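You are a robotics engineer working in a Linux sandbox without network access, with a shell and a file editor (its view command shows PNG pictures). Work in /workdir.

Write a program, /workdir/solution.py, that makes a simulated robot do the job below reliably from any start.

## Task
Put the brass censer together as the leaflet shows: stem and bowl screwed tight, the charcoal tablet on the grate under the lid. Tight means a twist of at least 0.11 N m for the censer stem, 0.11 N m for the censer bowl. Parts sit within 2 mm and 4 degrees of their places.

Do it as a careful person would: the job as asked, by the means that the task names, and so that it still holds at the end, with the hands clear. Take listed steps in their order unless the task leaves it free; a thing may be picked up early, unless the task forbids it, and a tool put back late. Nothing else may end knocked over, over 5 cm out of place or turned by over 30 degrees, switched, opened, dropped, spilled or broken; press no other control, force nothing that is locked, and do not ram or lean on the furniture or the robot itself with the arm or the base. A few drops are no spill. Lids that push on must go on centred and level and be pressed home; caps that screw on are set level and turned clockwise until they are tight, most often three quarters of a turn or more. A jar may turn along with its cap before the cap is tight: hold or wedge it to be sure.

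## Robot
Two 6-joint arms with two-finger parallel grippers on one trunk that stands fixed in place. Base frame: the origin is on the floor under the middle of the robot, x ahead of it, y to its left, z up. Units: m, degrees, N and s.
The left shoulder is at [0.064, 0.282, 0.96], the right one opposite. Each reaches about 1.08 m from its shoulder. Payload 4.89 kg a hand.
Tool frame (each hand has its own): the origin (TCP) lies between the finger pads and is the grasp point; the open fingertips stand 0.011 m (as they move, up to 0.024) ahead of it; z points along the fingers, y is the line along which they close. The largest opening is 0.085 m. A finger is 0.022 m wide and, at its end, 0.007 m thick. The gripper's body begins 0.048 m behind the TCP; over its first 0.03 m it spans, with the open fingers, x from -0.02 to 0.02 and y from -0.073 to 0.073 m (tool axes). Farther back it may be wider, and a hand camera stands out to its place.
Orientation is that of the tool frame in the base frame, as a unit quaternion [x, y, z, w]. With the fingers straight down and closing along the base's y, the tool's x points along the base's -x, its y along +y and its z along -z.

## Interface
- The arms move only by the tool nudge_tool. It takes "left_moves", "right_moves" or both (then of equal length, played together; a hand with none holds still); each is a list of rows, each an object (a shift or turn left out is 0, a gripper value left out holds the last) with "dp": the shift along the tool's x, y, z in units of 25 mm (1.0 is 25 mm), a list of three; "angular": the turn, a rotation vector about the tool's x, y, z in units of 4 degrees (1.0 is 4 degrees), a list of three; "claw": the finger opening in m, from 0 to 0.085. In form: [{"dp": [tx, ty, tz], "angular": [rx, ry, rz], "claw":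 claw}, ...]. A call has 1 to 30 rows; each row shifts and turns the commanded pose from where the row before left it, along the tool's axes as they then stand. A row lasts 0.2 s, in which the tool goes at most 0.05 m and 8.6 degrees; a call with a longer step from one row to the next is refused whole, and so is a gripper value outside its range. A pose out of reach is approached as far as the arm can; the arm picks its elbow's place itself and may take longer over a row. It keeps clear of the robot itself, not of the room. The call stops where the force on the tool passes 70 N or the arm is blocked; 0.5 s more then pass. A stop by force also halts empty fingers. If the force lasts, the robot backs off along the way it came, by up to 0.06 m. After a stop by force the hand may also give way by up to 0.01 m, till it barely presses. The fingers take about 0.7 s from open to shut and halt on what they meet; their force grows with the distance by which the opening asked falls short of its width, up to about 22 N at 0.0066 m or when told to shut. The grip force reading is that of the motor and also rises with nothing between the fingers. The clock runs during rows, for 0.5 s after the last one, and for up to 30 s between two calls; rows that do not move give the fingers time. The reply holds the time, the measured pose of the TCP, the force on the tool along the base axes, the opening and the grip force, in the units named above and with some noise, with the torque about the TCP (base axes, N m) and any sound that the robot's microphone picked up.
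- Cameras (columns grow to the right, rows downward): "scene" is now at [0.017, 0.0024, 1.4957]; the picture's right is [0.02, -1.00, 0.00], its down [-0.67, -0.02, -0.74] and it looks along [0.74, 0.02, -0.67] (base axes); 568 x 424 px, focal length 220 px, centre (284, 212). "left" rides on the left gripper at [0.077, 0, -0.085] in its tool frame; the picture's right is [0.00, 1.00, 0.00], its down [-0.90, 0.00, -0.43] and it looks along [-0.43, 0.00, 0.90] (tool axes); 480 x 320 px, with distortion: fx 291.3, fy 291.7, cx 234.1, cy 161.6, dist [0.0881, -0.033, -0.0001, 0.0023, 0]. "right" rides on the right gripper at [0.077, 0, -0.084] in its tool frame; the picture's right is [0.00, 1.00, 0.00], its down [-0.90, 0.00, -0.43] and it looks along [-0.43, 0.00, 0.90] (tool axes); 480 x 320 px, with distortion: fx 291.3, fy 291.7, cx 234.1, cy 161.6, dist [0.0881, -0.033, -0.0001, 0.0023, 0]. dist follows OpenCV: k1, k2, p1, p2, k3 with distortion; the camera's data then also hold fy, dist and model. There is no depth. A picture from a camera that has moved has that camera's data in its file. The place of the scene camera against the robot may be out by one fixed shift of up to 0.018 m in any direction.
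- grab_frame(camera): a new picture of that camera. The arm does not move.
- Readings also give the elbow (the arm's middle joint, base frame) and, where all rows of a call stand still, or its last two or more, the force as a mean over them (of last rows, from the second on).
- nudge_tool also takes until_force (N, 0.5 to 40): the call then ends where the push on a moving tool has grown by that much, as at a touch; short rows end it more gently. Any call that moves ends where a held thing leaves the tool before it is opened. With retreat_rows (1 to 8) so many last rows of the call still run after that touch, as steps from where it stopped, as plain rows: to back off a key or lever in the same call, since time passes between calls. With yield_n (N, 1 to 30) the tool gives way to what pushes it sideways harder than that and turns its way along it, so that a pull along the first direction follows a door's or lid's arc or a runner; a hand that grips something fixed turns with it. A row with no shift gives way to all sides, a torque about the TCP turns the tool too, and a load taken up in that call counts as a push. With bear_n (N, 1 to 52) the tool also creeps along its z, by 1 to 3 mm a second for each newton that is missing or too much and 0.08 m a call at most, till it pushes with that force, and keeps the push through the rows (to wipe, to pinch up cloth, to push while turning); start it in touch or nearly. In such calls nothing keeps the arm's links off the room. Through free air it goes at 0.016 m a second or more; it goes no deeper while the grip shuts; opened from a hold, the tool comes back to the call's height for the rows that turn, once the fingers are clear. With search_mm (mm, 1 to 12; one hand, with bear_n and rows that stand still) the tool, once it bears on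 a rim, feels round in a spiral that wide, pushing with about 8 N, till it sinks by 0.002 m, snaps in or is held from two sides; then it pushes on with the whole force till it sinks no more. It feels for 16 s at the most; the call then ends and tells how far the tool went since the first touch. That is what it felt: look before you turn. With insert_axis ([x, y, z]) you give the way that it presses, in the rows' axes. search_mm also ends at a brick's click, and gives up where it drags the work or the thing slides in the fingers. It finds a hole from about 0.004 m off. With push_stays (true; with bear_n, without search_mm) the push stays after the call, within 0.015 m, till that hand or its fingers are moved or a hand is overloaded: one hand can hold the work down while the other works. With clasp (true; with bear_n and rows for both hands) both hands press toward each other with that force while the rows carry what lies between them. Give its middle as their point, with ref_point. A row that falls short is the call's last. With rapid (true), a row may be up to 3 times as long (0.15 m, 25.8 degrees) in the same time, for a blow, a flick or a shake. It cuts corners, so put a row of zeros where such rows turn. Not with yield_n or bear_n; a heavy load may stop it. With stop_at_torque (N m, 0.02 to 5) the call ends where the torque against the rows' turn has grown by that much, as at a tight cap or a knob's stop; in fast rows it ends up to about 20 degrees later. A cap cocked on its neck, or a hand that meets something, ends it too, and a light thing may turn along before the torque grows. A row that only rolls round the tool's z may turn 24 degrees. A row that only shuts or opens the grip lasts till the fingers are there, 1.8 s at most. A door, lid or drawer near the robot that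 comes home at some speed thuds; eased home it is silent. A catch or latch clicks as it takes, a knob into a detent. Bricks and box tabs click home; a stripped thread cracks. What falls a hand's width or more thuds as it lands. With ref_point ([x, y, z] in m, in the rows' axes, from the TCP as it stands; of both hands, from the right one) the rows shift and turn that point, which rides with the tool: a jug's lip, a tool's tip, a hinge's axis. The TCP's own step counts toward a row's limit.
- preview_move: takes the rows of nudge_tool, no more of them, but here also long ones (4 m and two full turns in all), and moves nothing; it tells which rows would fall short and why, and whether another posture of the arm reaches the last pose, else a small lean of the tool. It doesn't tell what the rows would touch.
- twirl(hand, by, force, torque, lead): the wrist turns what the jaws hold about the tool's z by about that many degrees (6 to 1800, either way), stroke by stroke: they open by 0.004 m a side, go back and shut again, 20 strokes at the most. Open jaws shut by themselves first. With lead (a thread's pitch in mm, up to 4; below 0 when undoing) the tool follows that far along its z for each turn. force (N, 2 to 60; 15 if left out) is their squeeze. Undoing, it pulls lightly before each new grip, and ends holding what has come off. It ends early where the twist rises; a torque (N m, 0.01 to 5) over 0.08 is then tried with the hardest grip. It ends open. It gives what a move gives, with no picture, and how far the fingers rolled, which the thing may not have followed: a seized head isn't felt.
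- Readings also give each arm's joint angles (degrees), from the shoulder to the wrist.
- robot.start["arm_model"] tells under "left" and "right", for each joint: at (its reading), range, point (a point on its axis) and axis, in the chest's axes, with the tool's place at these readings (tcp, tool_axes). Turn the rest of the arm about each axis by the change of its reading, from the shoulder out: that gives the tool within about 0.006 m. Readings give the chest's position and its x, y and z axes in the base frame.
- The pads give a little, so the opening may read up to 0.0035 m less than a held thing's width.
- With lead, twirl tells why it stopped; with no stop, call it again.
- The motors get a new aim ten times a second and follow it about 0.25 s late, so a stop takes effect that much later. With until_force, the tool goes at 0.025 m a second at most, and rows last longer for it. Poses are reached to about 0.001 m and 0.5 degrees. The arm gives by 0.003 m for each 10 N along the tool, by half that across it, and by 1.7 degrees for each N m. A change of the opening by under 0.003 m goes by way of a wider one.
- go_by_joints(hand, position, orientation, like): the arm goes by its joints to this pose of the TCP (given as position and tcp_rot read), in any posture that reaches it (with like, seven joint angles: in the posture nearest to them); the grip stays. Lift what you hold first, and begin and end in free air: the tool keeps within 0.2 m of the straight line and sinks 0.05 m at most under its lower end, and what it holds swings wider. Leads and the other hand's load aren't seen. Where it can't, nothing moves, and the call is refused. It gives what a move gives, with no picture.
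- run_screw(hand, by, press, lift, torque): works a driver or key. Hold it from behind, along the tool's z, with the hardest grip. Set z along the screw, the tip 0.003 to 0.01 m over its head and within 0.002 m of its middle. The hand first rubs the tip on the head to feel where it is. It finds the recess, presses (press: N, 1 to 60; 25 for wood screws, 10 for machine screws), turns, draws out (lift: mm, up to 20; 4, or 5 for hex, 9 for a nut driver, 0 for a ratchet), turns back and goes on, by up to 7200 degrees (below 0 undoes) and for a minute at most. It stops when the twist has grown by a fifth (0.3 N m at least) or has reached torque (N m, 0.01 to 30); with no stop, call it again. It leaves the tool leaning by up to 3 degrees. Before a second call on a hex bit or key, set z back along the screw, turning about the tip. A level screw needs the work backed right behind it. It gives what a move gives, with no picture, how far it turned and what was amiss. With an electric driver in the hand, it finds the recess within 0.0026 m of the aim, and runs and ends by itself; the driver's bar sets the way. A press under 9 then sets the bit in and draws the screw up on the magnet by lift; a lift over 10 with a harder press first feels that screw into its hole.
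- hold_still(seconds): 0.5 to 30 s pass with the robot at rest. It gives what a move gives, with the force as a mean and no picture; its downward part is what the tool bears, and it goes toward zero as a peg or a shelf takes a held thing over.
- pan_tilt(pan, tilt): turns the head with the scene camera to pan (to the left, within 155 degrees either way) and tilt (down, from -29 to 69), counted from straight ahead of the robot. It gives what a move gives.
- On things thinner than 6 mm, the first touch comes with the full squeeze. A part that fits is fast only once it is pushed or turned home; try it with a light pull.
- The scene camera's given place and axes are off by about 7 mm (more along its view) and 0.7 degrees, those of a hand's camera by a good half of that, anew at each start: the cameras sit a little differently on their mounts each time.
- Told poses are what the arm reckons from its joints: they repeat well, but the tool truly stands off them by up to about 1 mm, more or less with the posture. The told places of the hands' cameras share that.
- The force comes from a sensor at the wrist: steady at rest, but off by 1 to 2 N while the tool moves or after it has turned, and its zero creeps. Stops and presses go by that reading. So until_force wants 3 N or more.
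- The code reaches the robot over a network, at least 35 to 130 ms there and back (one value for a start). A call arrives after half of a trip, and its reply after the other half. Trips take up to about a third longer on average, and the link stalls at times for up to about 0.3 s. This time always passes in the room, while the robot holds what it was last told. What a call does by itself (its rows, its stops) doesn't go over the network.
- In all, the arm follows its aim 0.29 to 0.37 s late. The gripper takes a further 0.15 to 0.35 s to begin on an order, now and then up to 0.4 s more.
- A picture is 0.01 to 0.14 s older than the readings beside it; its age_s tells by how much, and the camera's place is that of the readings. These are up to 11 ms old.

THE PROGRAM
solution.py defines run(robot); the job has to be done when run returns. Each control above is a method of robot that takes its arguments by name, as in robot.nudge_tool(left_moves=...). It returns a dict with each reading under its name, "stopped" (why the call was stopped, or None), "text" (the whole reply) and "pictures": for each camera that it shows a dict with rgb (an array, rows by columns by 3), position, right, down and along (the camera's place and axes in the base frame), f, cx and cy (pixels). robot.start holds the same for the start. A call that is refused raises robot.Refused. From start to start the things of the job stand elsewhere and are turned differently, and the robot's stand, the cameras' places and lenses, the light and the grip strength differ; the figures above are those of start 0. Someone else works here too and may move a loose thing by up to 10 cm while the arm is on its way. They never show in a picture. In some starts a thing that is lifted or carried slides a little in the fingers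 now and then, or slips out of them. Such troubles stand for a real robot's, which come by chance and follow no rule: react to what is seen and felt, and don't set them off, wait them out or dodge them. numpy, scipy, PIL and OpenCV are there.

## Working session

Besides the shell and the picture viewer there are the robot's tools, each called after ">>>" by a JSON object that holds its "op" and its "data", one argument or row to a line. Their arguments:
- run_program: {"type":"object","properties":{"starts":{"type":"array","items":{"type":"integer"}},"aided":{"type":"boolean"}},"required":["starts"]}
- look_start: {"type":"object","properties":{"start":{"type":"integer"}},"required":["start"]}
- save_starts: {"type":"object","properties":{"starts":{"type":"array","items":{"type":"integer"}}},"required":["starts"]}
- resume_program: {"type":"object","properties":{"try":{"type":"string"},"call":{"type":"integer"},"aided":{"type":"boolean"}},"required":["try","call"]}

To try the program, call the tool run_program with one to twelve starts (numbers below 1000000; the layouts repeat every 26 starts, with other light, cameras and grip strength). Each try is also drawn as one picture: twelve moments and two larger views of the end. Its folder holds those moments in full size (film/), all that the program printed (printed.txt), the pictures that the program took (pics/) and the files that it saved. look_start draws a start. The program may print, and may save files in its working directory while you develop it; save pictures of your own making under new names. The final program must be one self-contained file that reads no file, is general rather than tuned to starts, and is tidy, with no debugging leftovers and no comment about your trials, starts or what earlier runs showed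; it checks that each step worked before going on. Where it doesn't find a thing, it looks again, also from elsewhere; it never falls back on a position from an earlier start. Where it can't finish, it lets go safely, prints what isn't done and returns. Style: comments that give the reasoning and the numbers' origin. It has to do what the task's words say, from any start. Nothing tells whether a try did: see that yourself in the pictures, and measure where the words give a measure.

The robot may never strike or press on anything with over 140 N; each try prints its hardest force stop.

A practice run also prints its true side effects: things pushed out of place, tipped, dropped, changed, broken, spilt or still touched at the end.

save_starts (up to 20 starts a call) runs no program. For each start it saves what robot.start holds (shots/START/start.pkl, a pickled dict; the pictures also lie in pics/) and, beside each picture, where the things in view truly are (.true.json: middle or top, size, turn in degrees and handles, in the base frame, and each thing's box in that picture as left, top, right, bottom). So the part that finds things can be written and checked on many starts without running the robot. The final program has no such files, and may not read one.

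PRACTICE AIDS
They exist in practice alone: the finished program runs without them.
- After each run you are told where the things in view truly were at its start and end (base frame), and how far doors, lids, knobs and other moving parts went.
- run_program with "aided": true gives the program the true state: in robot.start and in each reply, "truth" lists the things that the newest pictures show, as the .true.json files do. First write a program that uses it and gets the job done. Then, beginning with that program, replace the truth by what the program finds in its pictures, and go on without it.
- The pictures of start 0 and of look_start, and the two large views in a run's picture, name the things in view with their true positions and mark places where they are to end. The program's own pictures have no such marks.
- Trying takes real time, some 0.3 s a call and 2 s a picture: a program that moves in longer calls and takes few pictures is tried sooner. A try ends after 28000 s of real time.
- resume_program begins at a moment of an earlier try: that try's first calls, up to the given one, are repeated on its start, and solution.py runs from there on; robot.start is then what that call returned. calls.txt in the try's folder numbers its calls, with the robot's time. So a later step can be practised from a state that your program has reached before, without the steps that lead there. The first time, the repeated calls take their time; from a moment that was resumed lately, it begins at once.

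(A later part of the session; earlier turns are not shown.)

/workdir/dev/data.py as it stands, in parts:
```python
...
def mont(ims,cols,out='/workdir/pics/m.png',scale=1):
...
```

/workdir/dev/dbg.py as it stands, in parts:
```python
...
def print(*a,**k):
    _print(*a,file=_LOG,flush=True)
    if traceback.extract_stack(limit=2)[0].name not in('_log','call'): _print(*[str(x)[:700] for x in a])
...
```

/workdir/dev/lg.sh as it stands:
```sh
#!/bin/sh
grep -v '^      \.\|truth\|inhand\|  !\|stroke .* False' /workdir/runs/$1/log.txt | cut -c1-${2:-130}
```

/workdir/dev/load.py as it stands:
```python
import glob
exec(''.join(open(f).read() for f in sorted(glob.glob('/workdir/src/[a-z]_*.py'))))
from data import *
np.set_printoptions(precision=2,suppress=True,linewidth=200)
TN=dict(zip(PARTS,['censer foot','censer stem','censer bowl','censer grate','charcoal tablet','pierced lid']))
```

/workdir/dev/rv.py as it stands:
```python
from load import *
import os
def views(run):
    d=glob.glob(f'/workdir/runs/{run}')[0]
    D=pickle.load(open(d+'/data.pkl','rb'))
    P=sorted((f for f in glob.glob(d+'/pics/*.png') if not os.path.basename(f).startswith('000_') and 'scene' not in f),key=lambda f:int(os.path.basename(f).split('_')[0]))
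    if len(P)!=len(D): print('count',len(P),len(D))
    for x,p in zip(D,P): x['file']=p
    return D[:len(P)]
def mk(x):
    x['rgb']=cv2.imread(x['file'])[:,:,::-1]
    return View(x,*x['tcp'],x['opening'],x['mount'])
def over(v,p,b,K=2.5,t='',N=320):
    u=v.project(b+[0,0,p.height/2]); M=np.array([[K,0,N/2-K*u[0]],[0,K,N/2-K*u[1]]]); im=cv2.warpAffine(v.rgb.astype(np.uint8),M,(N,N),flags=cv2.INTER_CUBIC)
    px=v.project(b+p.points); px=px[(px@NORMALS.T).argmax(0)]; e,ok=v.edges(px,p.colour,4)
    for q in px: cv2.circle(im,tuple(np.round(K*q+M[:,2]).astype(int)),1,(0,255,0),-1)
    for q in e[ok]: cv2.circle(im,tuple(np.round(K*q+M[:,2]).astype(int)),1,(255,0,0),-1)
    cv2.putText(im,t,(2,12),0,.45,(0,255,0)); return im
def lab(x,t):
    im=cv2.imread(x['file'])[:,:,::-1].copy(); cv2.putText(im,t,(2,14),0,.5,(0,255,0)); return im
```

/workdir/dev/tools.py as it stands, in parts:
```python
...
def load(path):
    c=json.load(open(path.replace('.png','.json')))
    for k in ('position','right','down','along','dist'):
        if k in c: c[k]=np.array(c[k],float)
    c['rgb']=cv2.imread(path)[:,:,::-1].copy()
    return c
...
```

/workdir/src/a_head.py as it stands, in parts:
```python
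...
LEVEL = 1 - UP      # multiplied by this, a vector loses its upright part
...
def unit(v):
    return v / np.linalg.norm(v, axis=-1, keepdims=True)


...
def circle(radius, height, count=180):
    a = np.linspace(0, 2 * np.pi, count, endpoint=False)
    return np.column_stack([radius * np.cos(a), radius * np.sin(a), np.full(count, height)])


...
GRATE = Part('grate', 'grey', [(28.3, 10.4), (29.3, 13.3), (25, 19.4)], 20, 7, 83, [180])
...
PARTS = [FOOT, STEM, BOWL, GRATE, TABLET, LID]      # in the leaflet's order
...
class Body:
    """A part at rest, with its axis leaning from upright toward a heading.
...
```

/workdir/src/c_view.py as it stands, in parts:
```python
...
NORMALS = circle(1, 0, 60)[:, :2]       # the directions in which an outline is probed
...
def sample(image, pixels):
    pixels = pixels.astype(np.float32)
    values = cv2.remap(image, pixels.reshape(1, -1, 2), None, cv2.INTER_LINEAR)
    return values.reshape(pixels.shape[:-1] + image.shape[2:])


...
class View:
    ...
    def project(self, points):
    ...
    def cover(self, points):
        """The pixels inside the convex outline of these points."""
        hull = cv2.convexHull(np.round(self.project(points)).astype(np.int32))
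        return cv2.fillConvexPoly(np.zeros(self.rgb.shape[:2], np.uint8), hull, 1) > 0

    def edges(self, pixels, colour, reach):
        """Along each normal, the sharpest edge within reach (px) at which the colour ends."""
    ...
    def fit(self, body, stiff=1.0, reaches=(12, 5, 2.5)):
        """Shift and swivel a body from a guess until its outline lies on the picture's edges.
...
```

>>> {"op": "run_program", "data": {
  "starts": [2,5,7,8,13,15],
  "aided": true
}}

```text
start 2: the program ran to its end; ended at 447 s after 243 calls; force stops 0; side effects: none; picture: runs/022_start2/film.png
truly, at the start (base frame, m): censer foot middle [0.794, -0.045, 0.752], turned -99.0 degrees; censer grate middle [0.993, -0.019, 0.75], turned 24.0 degrees; charcoal tablet middle [0.864, 0.083, 0.747], turned 33.0 degrees; pierced lid middle [1.043, 0.151, 0.767], turned 90.0 degrees; censer stem middle [0.755, 0.135, 0.761], turned 163.0 degrees; censer bowl middle [0.917, 0.241, 0.758], turned 84.0 degrees; long tape strip middle [0.805, 0.605, 0.827], its own corners [[0.806, 0.621, 0.845], [0.79, 0.612, 0.845], [0.803, 0.59, 0.809], [0.819, 0.599, 0.809]], 69% lying open; tape holder middle [0.836, 0.551, 0.791], turned -150.0 degrees
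truly, at the end (base frame, m): censer foot middle [0.735, -0.038, 0.752], turned -99.0 degrees; censer grate middle [0.992, -0.02, 0.75], turned 23.0 degrees; charcoal tablet middle [0.864, 0.083, 0.747], turned 33.0 degrees; pierced lid middle [1.043, 0.151, 0.767], turned 90.0 degrees; censer stem middle [0.735, -0.038, 0.779], turned -100.0 degrees; censer bowl middle [0.735, -0.038, 0.811], turned 172.0 degrees
grate: slid in the fingers
grate: slid in the fingers
grate: is not between the fingers
grate: is not between the fingers
grate: is not between the fingers
grate: is not between the fingers
Stopped: gave up on the grate.
The foot is in its place.
The stem is tight.
The bowl is tight.
The grate is not in its place.
The tablet is not in its place.
The lid is not in its place.

start 5: the program ran to its end; ended at 590 s after 316 calls; force stops 0; side effects: none; picture: runs/022_start5/film.png
truly, at the start (base frame, m): censer foot middle [0.854, 0.084, 0.752], turned -18.0 degrees; censer grate middle [0.98, 0.074, 0.75], turned -118.0 degrees; charcoal tablet middle [0.87, 0.188, 0.747], turned 103.0 degrees; pierced lid middle [0.94, 0.25, 0.767], turned -102.0 degrees; censer stem middle [0.865, 0.007, 0.761], turned 102.0 degrees; censer bowl middle [0.949, -0.051, 0.758], turned 153.0 degrees; long tape strip middle [0.805, 0.605, 0.827], its own corners [[0.806, 0.621, 0.845], [0.79, 0.612, 0.845], [0.803, 0.59, 0.809], [0.819, 0.599, 0.809]], 69% lying open; tape holder middle [0.836, 0.551, 0.791], turned -150.0 degrees
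truly, at the end (base frame, m): censer foot middle [0.734, 0.098, 0.752], turned -4.0 degrees; censer grate middle [0.734, 0.098, 0.833], turned -104.0 degrees; charcoal tablet middle [0.733, 0.099, 0.848], turned 94.0 degrees; pierced lid middle [0.734, 0.099, 0.865], turned -115.0 degrees; censer stem middle [0.734, 0.098, 0.779], turned -154.0 degrees; censer bowl middle [0.734, 0.098, 0.811], turned -85.0 degrees
grate: does not go down to its seat
The foot is in its place.
The stem is tight.
The bowl is tight.
The grate is in its place.
The tablet is in its place.
The lid is in its place.

start 7: the program ran to its end; ended at 568 s after 313 calls; force stops 0; side effects: none; picture: runs/022_start7/film.png
truly, at the start (base frame, m): censer foot middle [0.795, 0.232, 0.752], turned -162.0 degrees; censer grate middle [0.956, 0.007, 0.75], turned -107.0 degrees; charcoal tablet middle [0.86, -0.18, 0.747], turned 85.0 degrees; pierced lid middle [0.848, -0.078, 0.767], turned 156.0 degrees; censer stem middle [0.776, -0.005, 0.761], turned -130.0 degrees; censer bowl middle [1.028, -0.14, 0.758], turned -174.0 degrees; long tape strip middle [0.805, 0.505, 0.827], its own corners [[0.806, 0.521, 0.845], [0.79, 0.512, 0.845], [0.803, 0.49, 0.809], [0.819, 0.499, 0.809]], 69% lying open; tape holder middle [0.836, 0.451, 0.791], turned -150.0 degrees; cellophane sheet middle [0.8, 0.7, 0.74], its own corners [[0.725, 0.795, 0.74], [0.725, 0.605, 0.74], [0.875, 0.605, 0.74], [0.875, 0.795, 0.74]], 100% lying open
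truly, at the end (base frame, m): censer foot middle [0.735, 0.12, 0.752], turned -172.0 degrees; pierced lid middle [0.735, 0.119, 0.865], turned 171.0 degrees; censer stem middle [0.735, 0.12, 0.779], turned -86.0 degrees; censer bowl middle [0.735, 0.12, 0.811], turned -116.0 degrees
grate: slid in the fingers
grate: slid in the fingers
grate: slid in the fingers
grate: slid in the fingers
The foot is in its place.
The stem is tight.
The bowl is tight.
The grate is in its place.
The tablet is in its place.
The lid is in its place.

start 8: the program ran to its end; ended at 645 s after 324 calls; force stops 0; side effects: none; picture: runs/022_start8/film.png
truly, at the start (base frame, m): censer foot middle [0.818, 0.081, 0.752], turned 65.0 degrees; censer grate middle [0.703, 0.041, 0.75], turned -137.0 degrees; charcoal tablet middle [0.851, -0.205, 0.747], turned -146.0 degrees; pierced lid middle [0.893, -0.124, 0.767], turned -135.0 degrees; censer stem middle [0.704, -0.221, 0.761], turned 73.0 degrees; censer bowl middle [0.91, 0.203, 0.758], turned 176.0 degrees; long tape strip middle [0.755, 0.455, 0.827], its own corners [[0.756, 0.471, 0.845], [0.74, 0.462, 0.845], [0.753, 0.44, 0.809], [0.769, 0.449, 0.809]], 69% lying open; tape holder middle [0.786, 0.401, 0.791], turned -150.0 degrees
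truly, at the end (base frame, m): censer foot middle [0.682, 0.189, 0.752], turned 74.0 degrees; pierced lid middle [0.682, 0.188, 0.865], turned -111.0 degrees; censer stem middle [0.682, 0.189, 0.779], turned 132.0 degrees; censer bowl middle [0.682, 0.189, 0.811], turned -2.0 degrees; tape holder middle [0.786, 0.401, 0.791], turned -150.0 degrees
bowl: the left arm did not arrive: stopped in row 10 (left hand): the held thing left the tool; the commanded pose is now the measured one
tablet: slid in the fingers
tablet: slipped out of the fingers
The foot is in its place.
The stem is tight.
The bowl is tight.
The grate is in its place.
The tablet is in its place.
The lid is in its place.

start 13: the program ran to its end; ended at 518 s after 248 calls; force stops 0; side effects: none; picture: runs/022_start13/film.png
truly, at the start (base frame, m): censer foot middle [0.885, -0.183, 0.752], turned -2.0 degrees; censer grate middle [0.827, -0.068, 0.75], turned -62.0 degrees; charcoal tablet middle [0.806, -0.248, 0.747], turned 13.0 degrees; pierced lid middle [0.931, -0.042, 0.767], turned 76.0 degrees; censer stem middle [0.709, -0.202, 0.761], turned -158.0 degrees; censer bowl middle [0.701, -0.067, 0.758], turned -162.0 degrees; tape holder middle [0.786, 0.401, 0.791], turned -150.0 degrees; long tape strip middle [0.754, 0.456, 0.827], its own corners [[0.756, 0.471, 0.845], [0.74, 0.462, 0.845], [0.753, 0.44, 0.809], [0.769, 0.449, 0.809]], 69% lying open
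truly, at the end (base frame, m): censer foot middle [0.68, 0.11, 0.752], turned 22.0 degrees; censer grate middle [0.679, 0.11, 0.833], turned -47.0 degrees; pierced lid middle [0.68, 0.111, 0.865], turned 98.0 degrees; censer stem middle [0.68, 0.11, 0.779], turned -101.0 degrees; censer bowl middle [0.68, 0.11, 0.811], turned -116.0 degrees; long tape strip middle [0.754, 0.456, 0.827], its own corners [[0.756, 0.471, 0.845], [0.74, 0.462, 0.845], [0.753, 0.44, 0.809], [0.769, 0.449, 0.809]], 69% lying open; tape holder middle [0.786, 0.401, 0.791], turned -150.0 degrees
The foot is in its place.
The stem is tight.
The bowl is tight.
The grate is in its place.
The tablet is in its place.
The lid is in its place.

start 15: the program ran to its end; ended at 755 s after 388 calls; force stops 0; side effects: none; picture: runs/022_start15/film.png
truly, at the start (base frame, m): censer foot middle [0.942, 0.323, 0.752], turned 161.0 degrees; censer grate middle [0.767, -0.131, 0.75], turned 48.0 degrees; charcoal tablet middle [0.895, 0.075, 0.747], turned -81.0 degrees; pierced lid middle [0.887, 0.175, 0.767], turned -156.0 degrees; censer stem middle [0.772, 0.072, 0.761], turned 174.0 degrees; censer bowl middle [0.77, 0.194, 0.758], turned 77.0 degrees; long tape strip middle [0.805, 0.555, 0.827], its own corners [[0.806, 0.571, 0.845], [0.79, 0.562, 0.845], [0.803, 0.54, 0.809], [0.819, 0.549, 0.809]], 69% lying open; tape holder middle [0.836, 0.501, 0.791], turned -150.0 degrees; cellophane sheet middle [0.8, 0.75, 0.74], its own corners [[0.725, 0.845, 0.74], [0.725, 0.655, 0.74], [0.875, 0.655, 0.74], [0.875, 0.845, 0.74]], 100% lying open
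truly, at the end (base frame, m): censer foot middle [0.736, 0.021, 0.752], turned 139.0 degrees; censer grate middle [0.735, 0.019, 0.837], turned 58.0 degrees; charcoal tablet middle [0.895, 0.075, 0.747], turned -81.0 degrees; pierced lid middle [0.887, 0.175, 0.767], turned -156.0 degrees; censer stem middle [0.736, 0.021, 0.779], turned -73.0 degrees; censer bowl middle [0.736, 0.021, 0.811], turned 172.0 degrees; long tape strip middle [0.805, 0.555, 0.827], its own corners [[0.806, 0.571, 0.845], [0.79, 0.562, 0.845], [0.803, 0.54, 0.809], [0.819, 0.549, 0.809]], 69% lying open
stem: the left arm did not arrive: out of reach
grate: the left arm did not arrive: stopped in row 12 (left hand): the held thing left the tool; the commanded pose is now the measured one
grate: slipped out of the fingers
grate: is not where it was seen
grate: is not where it was seen
grate: is not where it was seen
grate: is not where it was seen
grate: is not where it was seen
Stopped: gave up on the grate.
The foot is in its place.
The stem is tight.
The bowl is tight.
The grate is not in its place.
The tablet is not in its place.
The lid is not in its place.
```

```bash
cd /workdir; cp -r src dev/src_022; for s in 2 7; do echo == $s; grep -v '^      \.\|  !' runs/022_start$s/log.txt | sed -n '/add grate/,$p' | cut -c1-140 | head -34; done
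```

```text
== 2
 355.1 #188 >> add grate 
 355.1 #188 >> pick left grate (0 10 20 30 38 45) 
 359.8 #190   look v25 (grate[996.6, -20.4, 739.2]) ()
 359.8 #190   fit approach v25 grate[996.6, -20.4, 739.2] d [0.6, -0.2, -0.4] 0.95
 359.8 #190 >> grip left grate[997.1, -20.6, 738.8] 
 364.1 #192   fit grip v26 grate[997.1, -20.6, 738.8] d [4.5, -2.1, 0.9] 0.55
 369.3 #196    inhand grate [6.4, -0.4, -6.0] 0
 369.3 #197   fit check_load v27 grate[1001.4, -22.3, 759.3] d [1.2, -0.6, -0.0] 0.6071
grate: slid in the fingers
 369.3 #197 >> free_hands 
 369.3 #197 >> put_down left 
 372.5 #198    inhand grate [6.7, -0.2, -5.6] 0
 373.7 #199    inhand grate [7.4, -0.4, -6.2] 0
 375.7 #201   look v28 (grate[996.4, -21.1, 738.9]) ()
 375.7 #201 >> add grate 
 375.7 #201 >> pick left grate (0 10 20 30 38 45) 
 377.8 #203   look v29 (grate[996.9, -21.3, 738.6]) ()
 377.8 #203   fit approach v29 grate[996.9, -21.3, 738.6] d [-0.0, -0.0, -0.0] 0.95
 377.8 #203 >> grip left grate[996.9, -21.3, 738.6] 
 382.0 #205   fit grip v30 grate[996.9, -21.3, 738.6] d [3.3, -1.4, 1.1] 0.5833
 386.8 #209    inhand grate [6.1, -0.0, -5.9] 0
 386.8 #210   fit check_load v31 grate[1000.0, -22.6, 759.1] d [3.1, -1.4, 0.0] 0.5333
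grate: slid in the fingers
 386.8 #210 >> free_hands 
 386.8 #210 >> put_down left 
 390.2 #211    inhand grate [6.1, 0.6, -5.3] 0
 391.5 #212    inhand grate [6.1, 0.6, -5.3] 0
 393.5 #214   look v32 (grate[995.9, -21.7, 738.8]) ()
 393.5 #214 >> add grate 
 393.5 #214 >> pick left grate (0 10 20 30 38 45) 
 395.5 #216   look v33 (grate[995.7, -21.9, 738.7]) ()
 395.5 #216   fit approach v33 grate[995.7, -21.9, 738.7] d [0.1, -0.0, -0.0] 0.95
 395.5 #216 >> grip left grate[995.8, -22.0, 738.7] 
 399.8 #218   fit grip v34 grate[995.8, -22.0, 738.7] d [4.8, -2.1, 0.8] 0.5
== 7
 369.5 #197 >> add grate 
 369.5 #197 >> pick right grate (0 10 20 30 38 45) 
 374.3 #199   look v29 (grate[957.1, 7.5, 738.7]) ()
 374.3 #199   fit approach v29 grate[957.1, 7.5, 738.7] d [0.5, -0.1, -0.5] 0.9333
 374.3 #199 >> grip right grate[957.6, 7.3, 738.2] 
 378.3 #201   fit grip v30 grate[957.6, 7.3, 738.2] d [2.2, -0.3, 0.4] 0.6167
 383.2 #205    inhand grate [2.3, -0.9, -3.0] 0
 383.2 #206   fit check_load v31 grate[959.6, 7.1, 758.5] d [1.0, -1.0, -0.0] 0.7027
grate: slid in the fingers
 383.2 #206 >> free_hands 
 383.2 #206 >> put_down right 
 386.4 #207    inhand grate [2.4, -0.6, -2.6] 0
 387.7 #208    inhand grate [2.4, -0.6, -2.6] 0
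 389.5 #210   look v32 (grate[957.7, 6.9, 738.3]) ()
 389.5 #210 >> add grate 
 389.5 #210 >> pick right grate (0 10 20 30 38 45) 
 392.2 #212   look v33 (grate[956.6, 8.2, 738.8]) ()
 392.2 #212   fit approach v33 grate[956.6, 8.2, 738.8] d [-0.1, -0.0, 0.2] 1
 392.2 #212 >> grip right grate[956.4, 8.2, 739.0] 
 396.0 #214   fit grip v34 grate[956.4, 8.2, 739.0] d [0.7, -0.1, 0.2] 0.8333
 400.7 #218    inhand grate [1.0, -0.4, -1.0] 0
 400.7 #219   fit check_load v35 grate[957.1, 8.7, 758.4] d [1.2, -0.2, -0.0] 0.7949
grate: slid in the fingers
 400.7 #219 >> free_hands 
 400.7 #219 >> put_down right 
 404.0 #220    inhand grate [1.0, -0.4, -1.3] 0
 405.4 #221    inhand grate [1.4, -1.4, -1.3] 0
 407.3 #223   look v36 (grate[956.1, 8.4, 739.1]) ()
 407.3 #223 >> add grate 
 407.3 #223 >> pick right grate (0 10 20 30 38 45) 
 409.3 #225   look v37 (grate[956.3, 8.6, 739.2]) ()
 409.3 #225   fit approach v37 grate[956.3, 8.6, 739.2] d [-0.1, -0.0, 0.1] 1
 409.3 #225 >> grip right grate[956.2, 8.6, 739.3] 
 413.2 #227   fit grip v38 grate[956.2, 8.6, 739.3] d [0.5, -0.2, 0.1] 0.7833
```

```bash
cd /workdir/dev; cat >> rv.py <<'E'

def ov(v,bodies,K=2.5,t='',N=400):
    u=v.project(bodies[0].middle); M=np.array([[K,0,N/2-K*u[0]],[0,K,N/2-K*u[1]]]); im=cv2.warpAffine(v.rgb.astype(np.uint8),M,(N,N),flags=cv2.INTER_CUBIC)
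    for b,c in zip(bodies,[(0,255,0),(0,128,255),(255,0,255)]):
        px=v.project(b.points); px=px[(px@NORMALS.T).argmax(0)]
        for q in px: cv2.circle(im,tuple(np.round(K*q+M[:,2]).astype(int)),1,c,-1)
        if b is bodies[0]:
            e,ok=v.edges(px,b.part.colour,8)
            for q in e[ok]: cv2.circle(im,tuple(np.round(K*q+M[:,2]).astype(int)),1,(255,0,0),-1)
    cv2.putText(im,t,(2,12),0,.45,(0,255,0)); return im
def tb(x,p):
    c=np.array(x['truth'][TN[p]]['centre']); b=c-[0,0,p.height/2]
    if abs(b[2]-.74)<.0015: b[2]=.74
    return Body(p,b)
E
cat > v12.py <<'E'
from rv import *
ims=[]
for s,I in((2,(25,26,27)),(7,(29,30,31))):
    D=views(f'022_start{s}')
    for i in I:
        v=mk(D[i]); ims.append(ov(v,[tb(D[i],GRATE)],2.5,f'{s} v{i} tilt {np.degrees(np.arccos(-v.tool[2,2])):.0f}'))
mont(ims,3)
E
python v12.py
```

```text
(no output)
```

View /workdir/pics/m.png

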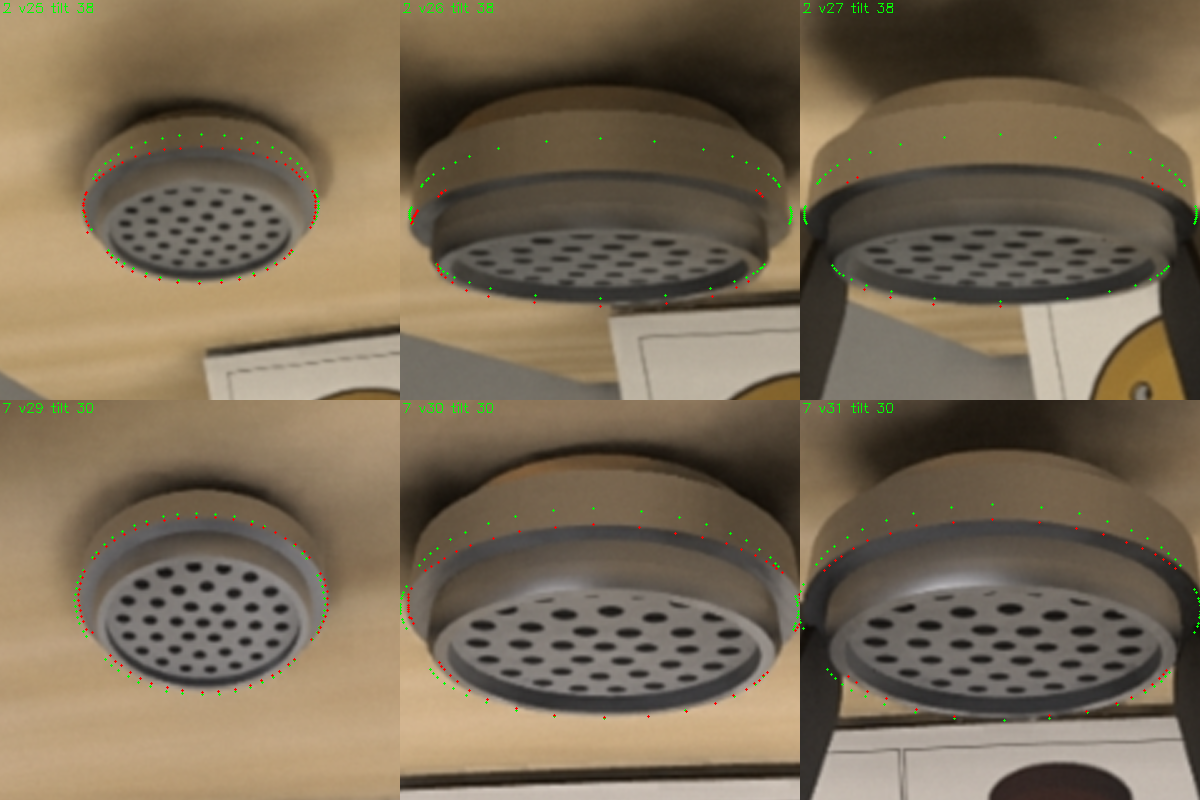

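```bash
cd /workdir/dev; cat > v13.py <<'E'
from rv import *
import sys
def cases(runs):
    C=[]
    for r in sorted(sum((glob.glob(f'/workdir/runs/{n}_start*') for n in runs),[])):
        D=views(os.path.basename(r))
        for i,x in enumerate(D):
            if x['load'] or not({'approach','grip'}&set(x['who'])): continue
            for p in PARTS:
                t=x['truth'].get(TN[p])
                if not t or t['tilt']>3 or abs(t['centre'][2]-p.height/2-.74)>.0015: continue
                b=tb(x,p); tcp,R=x['tcp']; q=(b.middle-tcp)@R
                if abs(q[1])>.01 or abs(q[0])>.04: continue
                C.append((os.path.basename(r),i,p,b,mk(x),round(np.degrees(np.arccos(min(-R[2,2],1)))),q[2]<.04))
    return C
if __name__=='__main__':
  C=cases(sys.argv[1:]); E={}
  for r,i,p,b,v,tilt,near in C:
    f,sh=v.fit(b,3 if near else .3); h=unit(v.tool[:,0]*LEVEL); d=(f.base-b.base)*1e3
    E.setdefault((p.name,near,5*round(tilt/5)),[]).append([d@h,d@v.tool[:,1],d[2],sh])
  for k in sorted(E): e=np.array(E[k]); print(*k,len(e),e.mean(0),e.std(0)[:3],round(e[:,3].min(),2))
E
python v13.py 021 022
```

```text
bowl False 0 7 [0.24 0.42 0.31 1.  ] [0.58 0.38 0.39] 0.98
bowl False 30 2 [ 0.23  0.58 -0.97  1.  ] [0.29 0.13 0.61] 1.0
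bowl True 0 18 [-0.04  0.25  0.31  0.98] [0.46 0.42 0.24] 0.88
bowl True 30 3 [ 0.1   0.14 -0.31  0.96] [0.68 0.7  0.56] 0.93
foot False 0 61 [-0.39  0.1   0.96  0.42] [0.51 0.36 0.51] 0.3
foot True 0 49 [-0.03  0.31  0.32  0.8 ] [0.63 0.61 0.35] 0.58
grate False 0 6 [-0.35  0.07  0.16  0.99] [0.22 0.28 0.47] 0.97
grate False 20 5 [-0.96  0.85 -0.86  1.  ] [0.44 0.51 0.1 ] 1.0
grate False 30 1 [-1.43  0.7  -1.69  0.92] [0. 0. 0.] 0.92
grate False 40 6 [-4.46 -0.47 -1.31  0.93] [0.24 0.39 0.07] 0.9
grate True 0 15 [-0.89 -0.01  0.08  1.  ] [0.53 0.45 0.18] 0.97
grate True 10 1 [-1.37  0.66  0.35  0.88] [0. 0. 0.] 0.88
grate True 20 5 [-0.78  0.65 -0.25  0.75] [0.47 0.41 0.12] 0.73
grate True 30 1 [-1.88  0.89 -0.52  0.67] [0. 0. 0.] 0.67
grate True 40 6 [-7.52 -0.72  0.14  0.59] [0.1  0.41 0.04] 0.55
lid False 0 3 [ 0.3   0.38 -0.19  0.96] [0.29 0.63 0.69] 0.92
lid False 20 1 [ 0.47 -0.32 -0.82  1.  ] [0. 0. 0.] 1.0
lid True 0 13 [-0.02 -0.11  0.26  0.97] [0.49 0.59 0.2 ] 0.92
lid True 20 2 [ 0.54 -0.02  0.08  0.97] [0.32 0.09 0.08] 0.95
stem False 0 7 [-0.32  0.14 -0.09  0.99] [0.5  0.41 0.52] 0.95
stem True 0 17 [-0.55 -0.01  0.22  1.  ] [0.51 0.49 0.19] 0.97
tablet False 0 6 [ 0.43 -0.08  0.13  1.  ] [0.31 0.51 0.79] 1.0
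tablet True 0 11 [-0.05 -0.01  0.25  0.97] [0.52 0.47 0.18] 0.92
tablet True 20 2 [-0.61 -0.61  0.38  0.98] [0.02 0.36 0.28] 0.98
tablet True 45 1 [ 0.78 -0.72  0.81  1.  ] [0. 0. 0.] 1.0
```

```bash
cd /workdir; for s in 15 5; do echo == $s; grep -v '^      \.\|  !' runs/022_start$s/log.txt | sed -n '/add grate/,$p' | cut -c1-140 | head -$((s==15?62:22)); done
```

```text
== 15
 471.3 #252 >> add grate 
 471.3 #252 >> pick left grate (0 10 20 30 38 45) 
 477.2 #254   look v37 (grate[739.6, 421.1, 740.8]) ()
 477.2 #254   fit approach v37 grate[739.6, 421.1, 740.8] d [-0.1, -0.0, 0.2] 1
 477.2 #254 >> grip left grate[739.6, 421.0, 741.0] 
 481.0 #256   fit grip v38 grate[739.6, 421.0, 741.0] d [-0.0, -0.0, -0.4] 1
 484.0 #258    inhand grate [0.5, -0.0, 0.4] 0
 484.0 #259   fit check_load v39 grate[739.4, 421.1, 760.4] d [0.1, 0.1, -0.0] 0.9535
 490.2 #260    inhand grate [1.3, -1.5, 6.6] 3
grate: slipped out of the fingers
 490.2 #260 >> free_hands 
 491.5 #261    inhand grate [0.6, -3.3, 17.6] 11
 493.4 #263   look v40 () ()
 493.4 #263 >> add grate 
 497.3 #265   look v41 (grate[735.1, 19.9, 827.9]) ()
 497.3 #265 >> pick left grate (0 10 20 30 38 45) 
 501.4 #267   look v42 () ()
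 505.3 #269   look v43 (grate[735.3, 20.2, 828.0]) ()
 509.6 #271   look v44 () ()
 513.5 #273   look v45 (grate[735.2, 20.1, 827.9]) ()
 517.9 #275   look v46 () ()
 521.7 #277   look v47 (grate[735.1, 20.2, 828.0]) ()
 526.1 #279   look v48 () ()
 530.0 #281   look v49 (grate[735.3, 20.2, 828.0]) ()
 534.1 #283   look v50 () ()
 538.0 #285   look v51 (grate[735.4, 20.1, 828.1]) ()
 542.2 #287   look v52 () ()
grate: is not where it was seen
 542.2 #287 >> free_hands 
 542.2 #287 >> add grate 
 546.2 #289   look v53 (grate[735.2, 20.0, 828.0]) ()
 546.2 #289 >> pick left grate (0 10 20 30 38 45) 
 550.5 #291   look v54 () ()
 554.3 #293   look v55 (grate[735.3, 20.5, 828.0]) ()
 558.7 #295   look v56 () ()
 562.6 #297   look v57 (grate[735.1, 20.2, 828.0]) ()
 566.9 #299   look v58 () ()
 570.8 #301   look v59 (grate[735.1, 20.1, 827.9]) ()
 575.1 #303   look v60 () ()
 578.9 #305    truth censer foot [0.737, 0.021, 0.753] 138 0
 578.9 #305   look v61 (grate[735.3, 20.2, 828.0]) ()
 583.1 #307   look v62 () ()
 587.0 #309    truth censer foot [0.737, 0.021, 0.753] 138 0
 587.0 #309   look v63 (grate[735.2, 20.2, 827.9]) ()
 591.4 #311    truth censer foot [0.737, 0.021, 0.753] 138 0
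 591.4 #311   look v64 () ()
grate: is not where it was seen
 591.4 #311 >> free_hands 
 591.4 #311 >> add grate 
 595.3 #313   look v65 (grate[735.1, 20.6, 828.1]) ()
 595.3 #313 >> pick left grate (0 10 20 30 38 45) 
 599.8 #315   look v66 () ()
 603.7 #317    truth censer foot [0.737, 0.021, 0.753] 138 0
 603.7 #317   look v67 (grate[735.3, 20.2, 827.9]) ()
 608.0 #319    truth censer foot [0.737, 0.021, 0.752] 138 0
 608.0 #319   look v68 () ()
 611.8 #321    truth censer foot [0.737, 0.021, 0.753] 138 0
 611.8 #321   look v69 (grate[735.1, 20.3, 828.0]) ()
 616.0 #323    truth censer foot [0.737, 0.021, 0.753] 138 0
 616.0 #323   look v70 () ()
 619.8 #325   look v71 (grate[735.3, 20.3, 828.0]) ()
 624.4 #327   look v72 () ()
== 5
 413.1 #222 >> add grate 
 413.1 #222 >> pick left grate (0 10 20 30 38 45) 
 417.8 #224   look v29 (grate[981.7, 73.7, 739.3]) ()
 417.8 #224   fit approach v29 grate[981.7, 73.7, 739.3] d [0.2, -0.1, -0.2] 1
 417.8 #224 >> grip left grate[981.9, 73.7, 739.1] 
 421.7 #226   fit grip v30 grate[981.9, 73.7, 739.1] d [0.8, -0.3, 0.2] 0.7167
 425.7 #229    inhand grate [2.4, -0.1, -1.9] 0
 425.7 #230   fit check_load v31 grate[982.8, 73.4, 759.1] d [-0.1, -0.6, -0.0] 0.7179
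 430.6 #231    inhand grate [1.9, -0.5, -1.8] 0
 430.6 #232   fit check_load v32 grate[733.5, 98.8, 843.0] d [0.5, -0.7, -0.0] 0.8947
 432.2 #233    inhand grate [2.3, -0.3, -1.3] 0
 433.3 #234    inhand grate [2.5, -0.5, -1.3] 0
 434.5 #235    inhand grate [2.4, -0.4, -1.5] 0
 435.6 #236    inhand grate [2.4, -0.5, -1.9] 0
 436.7 #237    inhand grate [2.4, -0.4, -1.8] 0
 437.8 #238    inhand grate [2.1, 0.1, -1.7] 0
 440.2 #239    inhand grate [2.7, -0.4, -1.8] 7
 440.2 #239 lower [734.4, 98.1, 827.8] 0.0057 -> 0.004214
grate: does not go down to its seat
 440.2 #239 >> free_hands 
 440.2 #239 >> set_down left 
 444.2 #240    inhand grate [2.0, -0.5, -1.4] 7
```

```bash
cd /workdir; sh dev/lg.sh 022_start15 150 | sed -n '1,/add bowl/p' | head -70; cd dev; python - <<'E'
from rv import *
D=views('022_start15')
mont([lab(D[i],f'v{i}') for i in (39,40,41,42)],2)
for i in (40,41,42):
    v=mk(D[i]); b=Body(GRATE,np.array([.7353,.0202,.828])); b,sh=v.fit(b)
    inside=v.cover(b.points); around=ndimage.binary_dilation(inside,iterations=8)&~inside
    print(i,b.base*1e3,sh,sample(v.clear,v.project(b.points)).mean(),v.wood[around].mean(),D[i]['truth']['censer grate'])
E
```

```text
  23.2 #15 choose_site -> [735.0, -30.0, 738.5]
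  23.2 #15 >> fetch stem 
  23.2 #15 >> pick left stem 
  34.8 #18   look v6 (stem[773.3, 71.8, 739.1]) ()
  34.8 #18   fit approach v6 stem[773.3, 71.8, 739.1] d [-0.2, 0.0, 0.4] 1
  34.8 #18 >> grip left stem[773.2, 71.9, 739.5] 
  38.7 #20   fit grip v7 stem[773.2, 71.9, 739.5] d [0.1, -0.1, 0.4] 1
  44.0 #25   fit check_load v8 stem[773.0, 72.7, 760.0] d [0.2, -0.1, 0.0] 1
  44.0 #25 >> set_down left 
stem: the left arm did not arrive: out of reach
  48.8 #26 >> free_hands 
  53.0 #29   look v9 (stem[786.9, 314.0, 739.3]) ()
  53.0 #29 >> fetch grate 
  53.0 #29 >> pick left grate 
  59.5 #31   look v10 (grate[767.4, -130.9, 739.4]) ()
  59.5 #31   fit approach v10 grate[767.4, -130.9, 739.4] d [0.0, -0.0, -0.0] 0.9667
  59.5 #31 >> grip left grate[767.4, -130.9, 739.4] 
  63.3 #33   fit grip v11 grate[767.4, -130.9, 739.4] d [0.3, -0.1, 0.1] 1
  67.5 #37   fit check_load v12 grate[768.1, -131.2, 759.0] d [-0.2, 0.2, -0.0] 1
  67.5 #37 >> set_down left 
grate: the left arm did not arrive: stopped in row 12 (left hand): the held thing left the tool; the commanded pose is now the measured one
  70.7 #38 >> free_hands 
  74.0 #41   look v13 (grate[742.1, 66.4, 739.9]) ()
  74.0 #41 >> fetch grate 
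  74.0 #41 >> pick left grate 
  76.3 #43   look v14 (grate[741.9, 66.2, 739.9]) ()
  76.3 #43   fit approach v14 grate[741.9, 66.2, 739.9] d [-0.1, 0.0, 0.2] 1
  76.3 #43 >> grip left grate[741.8, 66.2, 740.1] 
  80.2 #45   fit grip v15 grate[741.8, 66.2, 740.1] d [0.3, 0.1, -0.1] 1
  86.6 #51   fit check_load v16 grate[742.0, 65.9, 760.3] d [0.0, 0.0, -0.1] 1
  86.6 #51 >> set_down left 
  92.2 #52 >> put_down left 
  97.9 #56   look v17 (grate[739.4, 421.1, 740.9]) ()
  97.9 #56 >> unhold 
  97.9 #56 choose_site -> [735.0, 20.0, 740.1]
  97.9 #56 >> pick left foot (0 10 20 30 38 45) 
 102.2 #58   look v18 (foot[942.3, 323.3, 740.0]) ()
 102.2 #58   fit approach v18 foot[942.3, 323.3, 740.0] d [0.0, -0.0, -0.0] 0.9
 102.2 #58 >> grip left foot[942.3, 323.3, 739.9] 
 106.0 #60   fit grip v19 foot[942.3, 323.3, 739.9] d [-0.2, 0.0, 0.2] 0.8333
 110.0 #64   fit check_load v20 foot[941.9, 324.0, 759.9] d [-0.3, -0.0, 0.0] 0.7619
 110.0 #64 >> set_down left [735.0, 20.0, 740.1] 
 115.5 #65 >> put_down left 
 121.3 #69   look v21 (foot[736.3, 21.0, 740.1]) ()
 121.3 #69 >> hold 
 148.1 #76 stud foot[736.3, 21.0, 739.9] -> (foot[736.5, 21.0, 739.9] 0.8383)
 148.1 #76 sight foot (0) -> [736.5, 21.0, 739.9]
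 157.4 #80 stud foot[736.5, 21.0, 739.9] -> (foot[736.8, 22.1, 739.9] 0.828)
 164.0 #82 stud foot[736.5, 21.0, 739.9] -> (foot[736.7, 21.3, 739.9] 0.7883)
 164.0 #82 sight foot -> [736.8, 21.7, 739.9]
 164.0 #82 >> add stem 
 164.0 #82 >> pick left stem (0) 
 168.3 #84   look v25 (stem[786.9, 314.1, 739.6]) ()
 168.3 #84   fit approach v25 stem[786.9, 314.1, 739.6] d [0.1, 0.0, -0.2] 1
 168.3 #84 >> grip left stem[786.9, 314.1, 739.5] 
 172.4 #86   fit grip v26 stem[786.9, 314.1, 739.5] d [-0.2, -0.1, 0.3] 1
 176.4 #90   fit check_load v27 stem[786.6, 313.8, 759.4] d [-0.1, 0.1, 0.0] 1
 182.3 #92   fit check_load v28 stem[737.6, 21.2, 778.8] d [-0.1, -0.3, -0.0] 0.9149
 192.2 #99 lower [736.8, 21.7, 764.5] 0.0035 -> 0.001126
 295.3 #152 stroke stem -> True
 314.7 #168 tighten stem -> 0.17
 317.7 #170   fit sight v29 stem[736.8, 21.7, 757.2] d [-0.4, 0.8, 1.7] 0.9833
 324.2 #172   fit sight v30 stem[736.8, 21.7, 757.2] d [0.8, -1.1, 1.5] 0.8667
 324.2 #172 sight stem -> [737.0, 21.5, 758.8]
 324.2 #172 >> add bowl 
40 [734.76  19.18 827.04] 0.5666666666666667 1.0 0.84744096 {'name': 'censer grate', 'centre': [0.735, 0.019, 0.837], 'size': [0.058, 0.058, 0.02], 'yaw': 58.0, 'tilt': 11, 'foot_top_z': [0.82, 0.853]}
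41 [735.14  19.96 827.9 ] 0.7166666666666667 1.0 0.648 {'name': 'censer grate', 'centre': [0.735, 0.019, 0.837], 'size': [0.058, 0.058, 0.02], 'yaw': 58.0, 'tilt': 11, 'foot_top_z': [0.82, 0.853]}
42 [734.9   19.34 826.76] 0.5833333333333334 1.0 0.83809966 {'name': 'censer grate', 'centre': [0.735, 0.019, 0.837], 'size': [0.058, 0.058, 0.02], 'yaw': 58.0, 'tilt': 11, 'foot_top_z': [0.82, 0.853]}
```

View /workdir/pics/m.png

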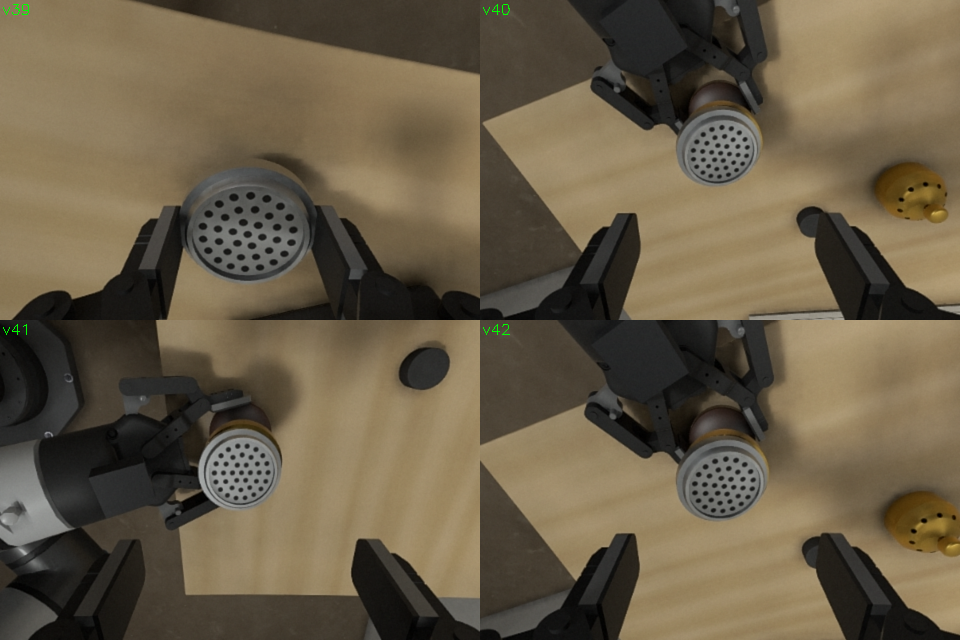

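```bash
cd /workdir; sed -n '/#25 >> set_down/,/#29 >> fetch/p' runs/022_start15/log.txt | cut -c1-200; echo; sh dev/lg.sh 022_start8 150 | grep -v "fit approach\|fit grip\|>> grip\|stud\|fit sight" | sed -n '/add bowl/,$p' | head -70; grep inhand runs/022_start8/log.txt | grep -i "tablet" | head -20
```

```text
  44.0 #25 >> set_down left 
      . 26 l 19 [0.7841, 0.3174, 0.7962] 0.2 [6.7, -7.2, 25.9] 0.01 0.0196 26.7
  48.8 #26    inhand stem [1.0, -1.8, 24.9] 11
stem: the left arm did not arrive: out of reach
  48.8 #26 >> free_hands 
      . 27 l 1 [0.7836, 0.3181, 0.7964] 0.2 [0.6, -0.1, -0.3] 0.0 0.0404 0.0
  51.0 #27    inhand stem [-1.4, -3.5, 27.1] 0
      . 28 l 6 [0.7803, 0.3193, 0.8462] -0.2 [0.5, 0.4, -0.3] -0.04 0.0404 0.0
  53.0 #29   look v9 (stem[786.9, 314.0, 739.3]) ()
  53.0 #29 >> fetch grate 

 336.1 #169 >> add bowl 
 336.1 #169 >> pick right bowl (0) 
 341.1 #171   look v29 (bowl[780.3, -46.7, 740.9]) ()
 348.1 #176   fit check_load v31 bowl[780.4, -46.1, 760.0] d [-0.0, -0.1, 0.0] 1
 353.0 #178   fit check_load v32 bowl[681.5, 189.1, 816.4] d [-0.0, -0.0, 0.0] 0.878
 358.8 #181 lower [681.9, 188.6, 801.2] 0.0035 -> 2.561e-05
 448.7 #224 stroke bowl -> True
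 468.3 #240 tighten bowl -> 0.19
 478.2 #244 sight bowl -> [681.9, 188.8, 793.5]
 478.2 #244 >> add grate 
 478.2 #244 >> pick right grate (0 10 20 30 38 45) 
 484.0 #246   look v35 (grate[703.1, 40.9, 740.4]) ()
 490.8 #251   fit check_load v37 grate[704.0, 41.0, 760.2] d [0.1, 0.0, -0.0] 0.9762
 494.8 #253   fit check_load v38 grate[681.7, 188.7, 843.2] d [-0.0, 0.1, -0.0] 0.9048
 499.7 #255 lower [681.9, 188.8, 829.0] 0.0057 -> 2.18e-06
 503.2 #257 >> centre grate 
 513.5 #261 sight grate -> [681.3, 188.3, 823.3]
 513.5 #261 >> add tablet 
 513.5 #261 >> pick right tablet (0 10 20 30 38 45) 
 519.8 #263   look v41 (tablet[850.8, -205.2, 740.5]) ()
 526.6 #268   fit check_load v43 tablet[850.7, -205.0, 760.9] d [0.1, 0.0, 0.0] 1
 532.9 #270   fit check_load v44 tablet[682.0, 189.1, 857.6] d [-2.5, -2.4, -0.0] 0.5116
tablet: slid in the fingers
 532.9 #270 >> free_hands 
 532.9 #270 >> set_down right 
 537.3 #271 >> put_down right 
 545.4 #275   look v45 (tablet[739.9, 40.3, 740.9]) ()
 545.4 #275 >> add tablet 
 545.4 #275 >> pick right tablet (0 10 20 30 38 45) 
 547.6 #277   look v46 (tablet[740.0, 40.2, 740.9]) ()
tablet: slipped out of the fingers
 554.3 #281 >> free_hands 
 557.8 #284   look v48 (tablet[739.8, 40.0, 740.9]) ()
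 557.8 #284 >> add tablet 
 557.8 #284 >> pick right tablet (0 10 20 30 38 45) 
 560.3 #286   look v49 (tablet[739.8, 40.2, 740.9]) ()
 567.4 #291   fit check_load v51 tablet[739.9, 40.5, 761.0] d [0.1, -0.0, 0.0] 1
 571.8 #293   fit check_load v52 tablet[681.7, 188.7, 859.1] d [0.0, -0.0, -0.0] 0.7045
 576.3 #295 lower [681.6, 188.5, 843.8] 0.003 -> 0.0003729
 579.8 #297 >> centre tablet 
 589.6 #301 sight tablet -> [682.5, 188.9, 841.1]
 589.6 #301 >> add lid 
 589.6 #301 >> pick right lid (0 10 20 30 38 45) 
 595.8 #303   look v55 (lid[892.9, -124.0, 740.8]) ()
 602.3 #308   fit check_load v57 lid[892.7, -123.8, 760.2] d [-0.1, -0.1, 0.0] 1
 608.5 #310   fit check_load v58 lid[681.7, 188.5, 870.8] d [0.0, -0.1, -0.0] 0.9583
 617.1 #313 lower [681.6, 188.5, 855.7] 0.018 -> 0.000349
 620.5 #315 >> centre lid 
 630.6 #319 sight lid -> [681.8, 188.2, 837.7]
 630.6 #319 >> free_hands 
 630.6 #319 >> unhold 
The foot is in its place.
The stem is tight.
The bowl is tight.
The grate is in its place.
The tablet is in its place.
The lid is in its place.
 645.1 #324 END
 526.6 #267    inhand tablet [-0.7, 0.8, 1.4] 0
 532.9 #269    inhand tablet [-0.5, 0.7, 5.1] 0
 537.3 #271    inhand tablet [-0.3, 0.8, 5.6] 0
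 542.1 #272    inhand tablet [-1.0, 0.2, 4.8] 0
 543.4 #273    inhand tablet [-0.1, 0.6, 5.8] 0
 554.3 #281    inhand tablet [0.0, 0.7, 21.0] 0
 555.9 #282    inhand tablet [0.0, 0.7, 20.9] 0
 567.4 #290    inhand tablet [-0.3, 0.4, 0.5] 0
 571.8 #292    inhand tablet [-0.4, 0.0, 1.6] 0
 573.5 #294    inhand tablet [-0.2, 0.2, 1.0] 0
 576.3 #295    inhand tablet [-0.4, 0.5, 0.7] 0
 577.8 #296    inhand tablet [-0.4, 0.4, 0.7] 0
```

```bash
cd /workdir/dev; cat > v14.py <<'E'
from v13 import *
C=[c for c in cases(['021','022']) if c[2] is GRATE]
for prof in ([(29,14),(25,19.4)],[(29,13.5),(24.7,20)],[(28.8,14),(24.6,20)],[(28.8,13.5),(24.6,20.3)],[(28.6,13.5),(24.5,20.5)]):
    GRATE.points=np.concatenate([circle(r/1e3,z/1e3) for r,z in prof]); E={}
    for r,i,p,b,v,tilt,near in C:
        b=Body(p,b.base); f,sh=v.fit(b,3 if near else .3); h=unit(v.tool[:,0]*LEVEL); d=(f.base-b.base)*1e3
        E.setdefault((near,10*round(tilt/10)),[]).append([d@h,d[2],sh])
    print(prof); print('  '.join(f'{"N" if k[0] else "H"}{k[1]}:{np.mean(E[k],0).round(1)[:2]}{np.min(E[k],0)[2]:.2f}' for k in sorted(E)))
E
python v14.py
```

```text
[(29, 14), (25, 19.4)]
H0:[0.4 1.1]0.97  H20:[1.  0.4]1.00  H30:[ 1.2 -0.3]0.98  H40:[0.1 0.4]0.98  N0:[-0.1  0.6]0.98  N10:[0. 1.]1.00  N20:[ 0.6 -0. ]0.95  N30:[ 0.6 -0.5]0.93  N40:[-1.8  0.3]0.57
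[(29, 13.5), (24.7, 20)]
H0:[0.4 1.6]0.97  H20:[0.5 0.1]1.00  H30:[ 0.6 -0.7]0.98  H40:[-0.8 -0.1]0.98  N0:[-0.3  0.2]0.90  N10:[-0.5  0.5]0.95  N20:[ 0.2 -0.2]0.93  N30:[ 0.1 -0.5]0.88  N40:[-3.1  0.2]0.73
[(28.8, 14), (24.6, 20)]
H0:[0.9 2.2]0.97  H20:[1.6 0.9]1.00  H30:[1.8 0. ]0.98  H40:[0.7 0.6]1.00  N0:[0.2 0.6]0.95  N10:[0.3 1. ]1.00  N20:[1.  0.1]0.98  N30:[ 1.1 -0.4]0.93  N40:[-1.7  0.2]0.70
[(28.8, 13.5), (24.6, 20.3)]
H0:[0.9 2.6]0.97  H20:[1.  0.3]1.00  H30:[ 1.1 -0.5]1.00  H40:[-0.2  0.1]1.00  N0:[-0.1  0.2]0.80  N10:[-0.3  0.4]0.82  N20:[ 0.4 -0.2]0.90  N30:[ 0.7 -0.3]0.77  N40:[-2.9  0.1]0.70
[(28.6, 13.5), (24.5, 20.5)]
H0:[1.4 3.5]0.98  H20:[1.4 0.6]1.00  H30:[ 1.4 -0.5]1.00  H40:[0.4 0.4]0.98  N0:[0.1 0.2]0.68  N10:[-0.1  0.4]0.78  N20:[ 0.7 -0.3]0.80  N30:[ 1.3 -0.1]0.72  N40:[-2.6  0. ]0.68
```

```bash
cd /workdir/dev; cat lay.py | head -30; python - <<'E'
import pickle
s=pickle.load(open('/workdir/shots/0/start.pkl','rb'))
for j in s['arm_model']['left']['joints'] if 'joints' in s['arm_model']['left'] else s['arm_model']['left'].items(): print(str(j)[:200])
E
ls /workdir/shots
```

```text
import json,glob,numpy as np,pickle
NAMES=['censer foot','censer stem','censer bowl','censer grate','charcoal tablet','pierced lid']
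def layout(s):
    T={}
    for f in glob.glob(f'/workdir/shots/{s}/pics/*.true.json'):
        j=json.load(open(f)); j=j if isinstance(j,list) else j.get('things',j)
        for t in j:
            if 'centre' in t: T[t['name']]=t['centre']
    return T
if __name__=='__main__':
  for s in range(26):
    T=layout(s); st=pickle.load(open(f'/workdir/shots/{s}/start.pkl','rb'))
    d=lambda n,y:int(100*np.hypot(T[n][0]-.06,T[n][1]-y)) if n in T else 0
    print(s,'L',[d(n,.42) for n in NAMES],'R',[d(n,-.42) for n in NAMES],np.round(st['left_position'],2),np.round(st['right_position'],2))
('at', [-1.67, 23.89, 0.0, 83.07, 107.07, 89.96, -1.79])
('range', [[-170.0, 170.0], [-95.0, 112.0], [0.0, 0.0], [2.0, 164.0], [-66.0, 273.0], [-170.0, 170.0], [-175.0, 175.0]])
('point', [[0.06, 0.42, 0.0], [0.064, 0.2821, 0.0], [0.064, 0.2821, 0.0], [0.2323, 0.418, 0.3886], [0.6071, 0.429, 0.2742], [0.6108, 0.302, 0.2742], [0.7109, 0.3049, 0.1744]])
('axis', [[0.0, 0.0, -1.0], [-0.0292, 0.9996, 0.0], [0.0, 0.0, 0.0], [-0.0292, 0.9996, 0.0], [0.0292, -0.9996, 0.0], [0.9996, 0.0292, 0.0018], [-0.0019, 0.0006, 1.0]])
('slides', [False, False, False, False, False, False, False])
('tcp', [0.7112, 0.3048, 0.0324])
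('tool_axes', [[-1.0, 0.0021, -0.0019], [0.0021, 1.0, -0.0006], [0.0019, -0.0006, -1.0]])
0
1
10
11
12
13
14
15
16
17
18
19
2
20
21
22
23
24
25
3
4
5
6
7
8
9
```

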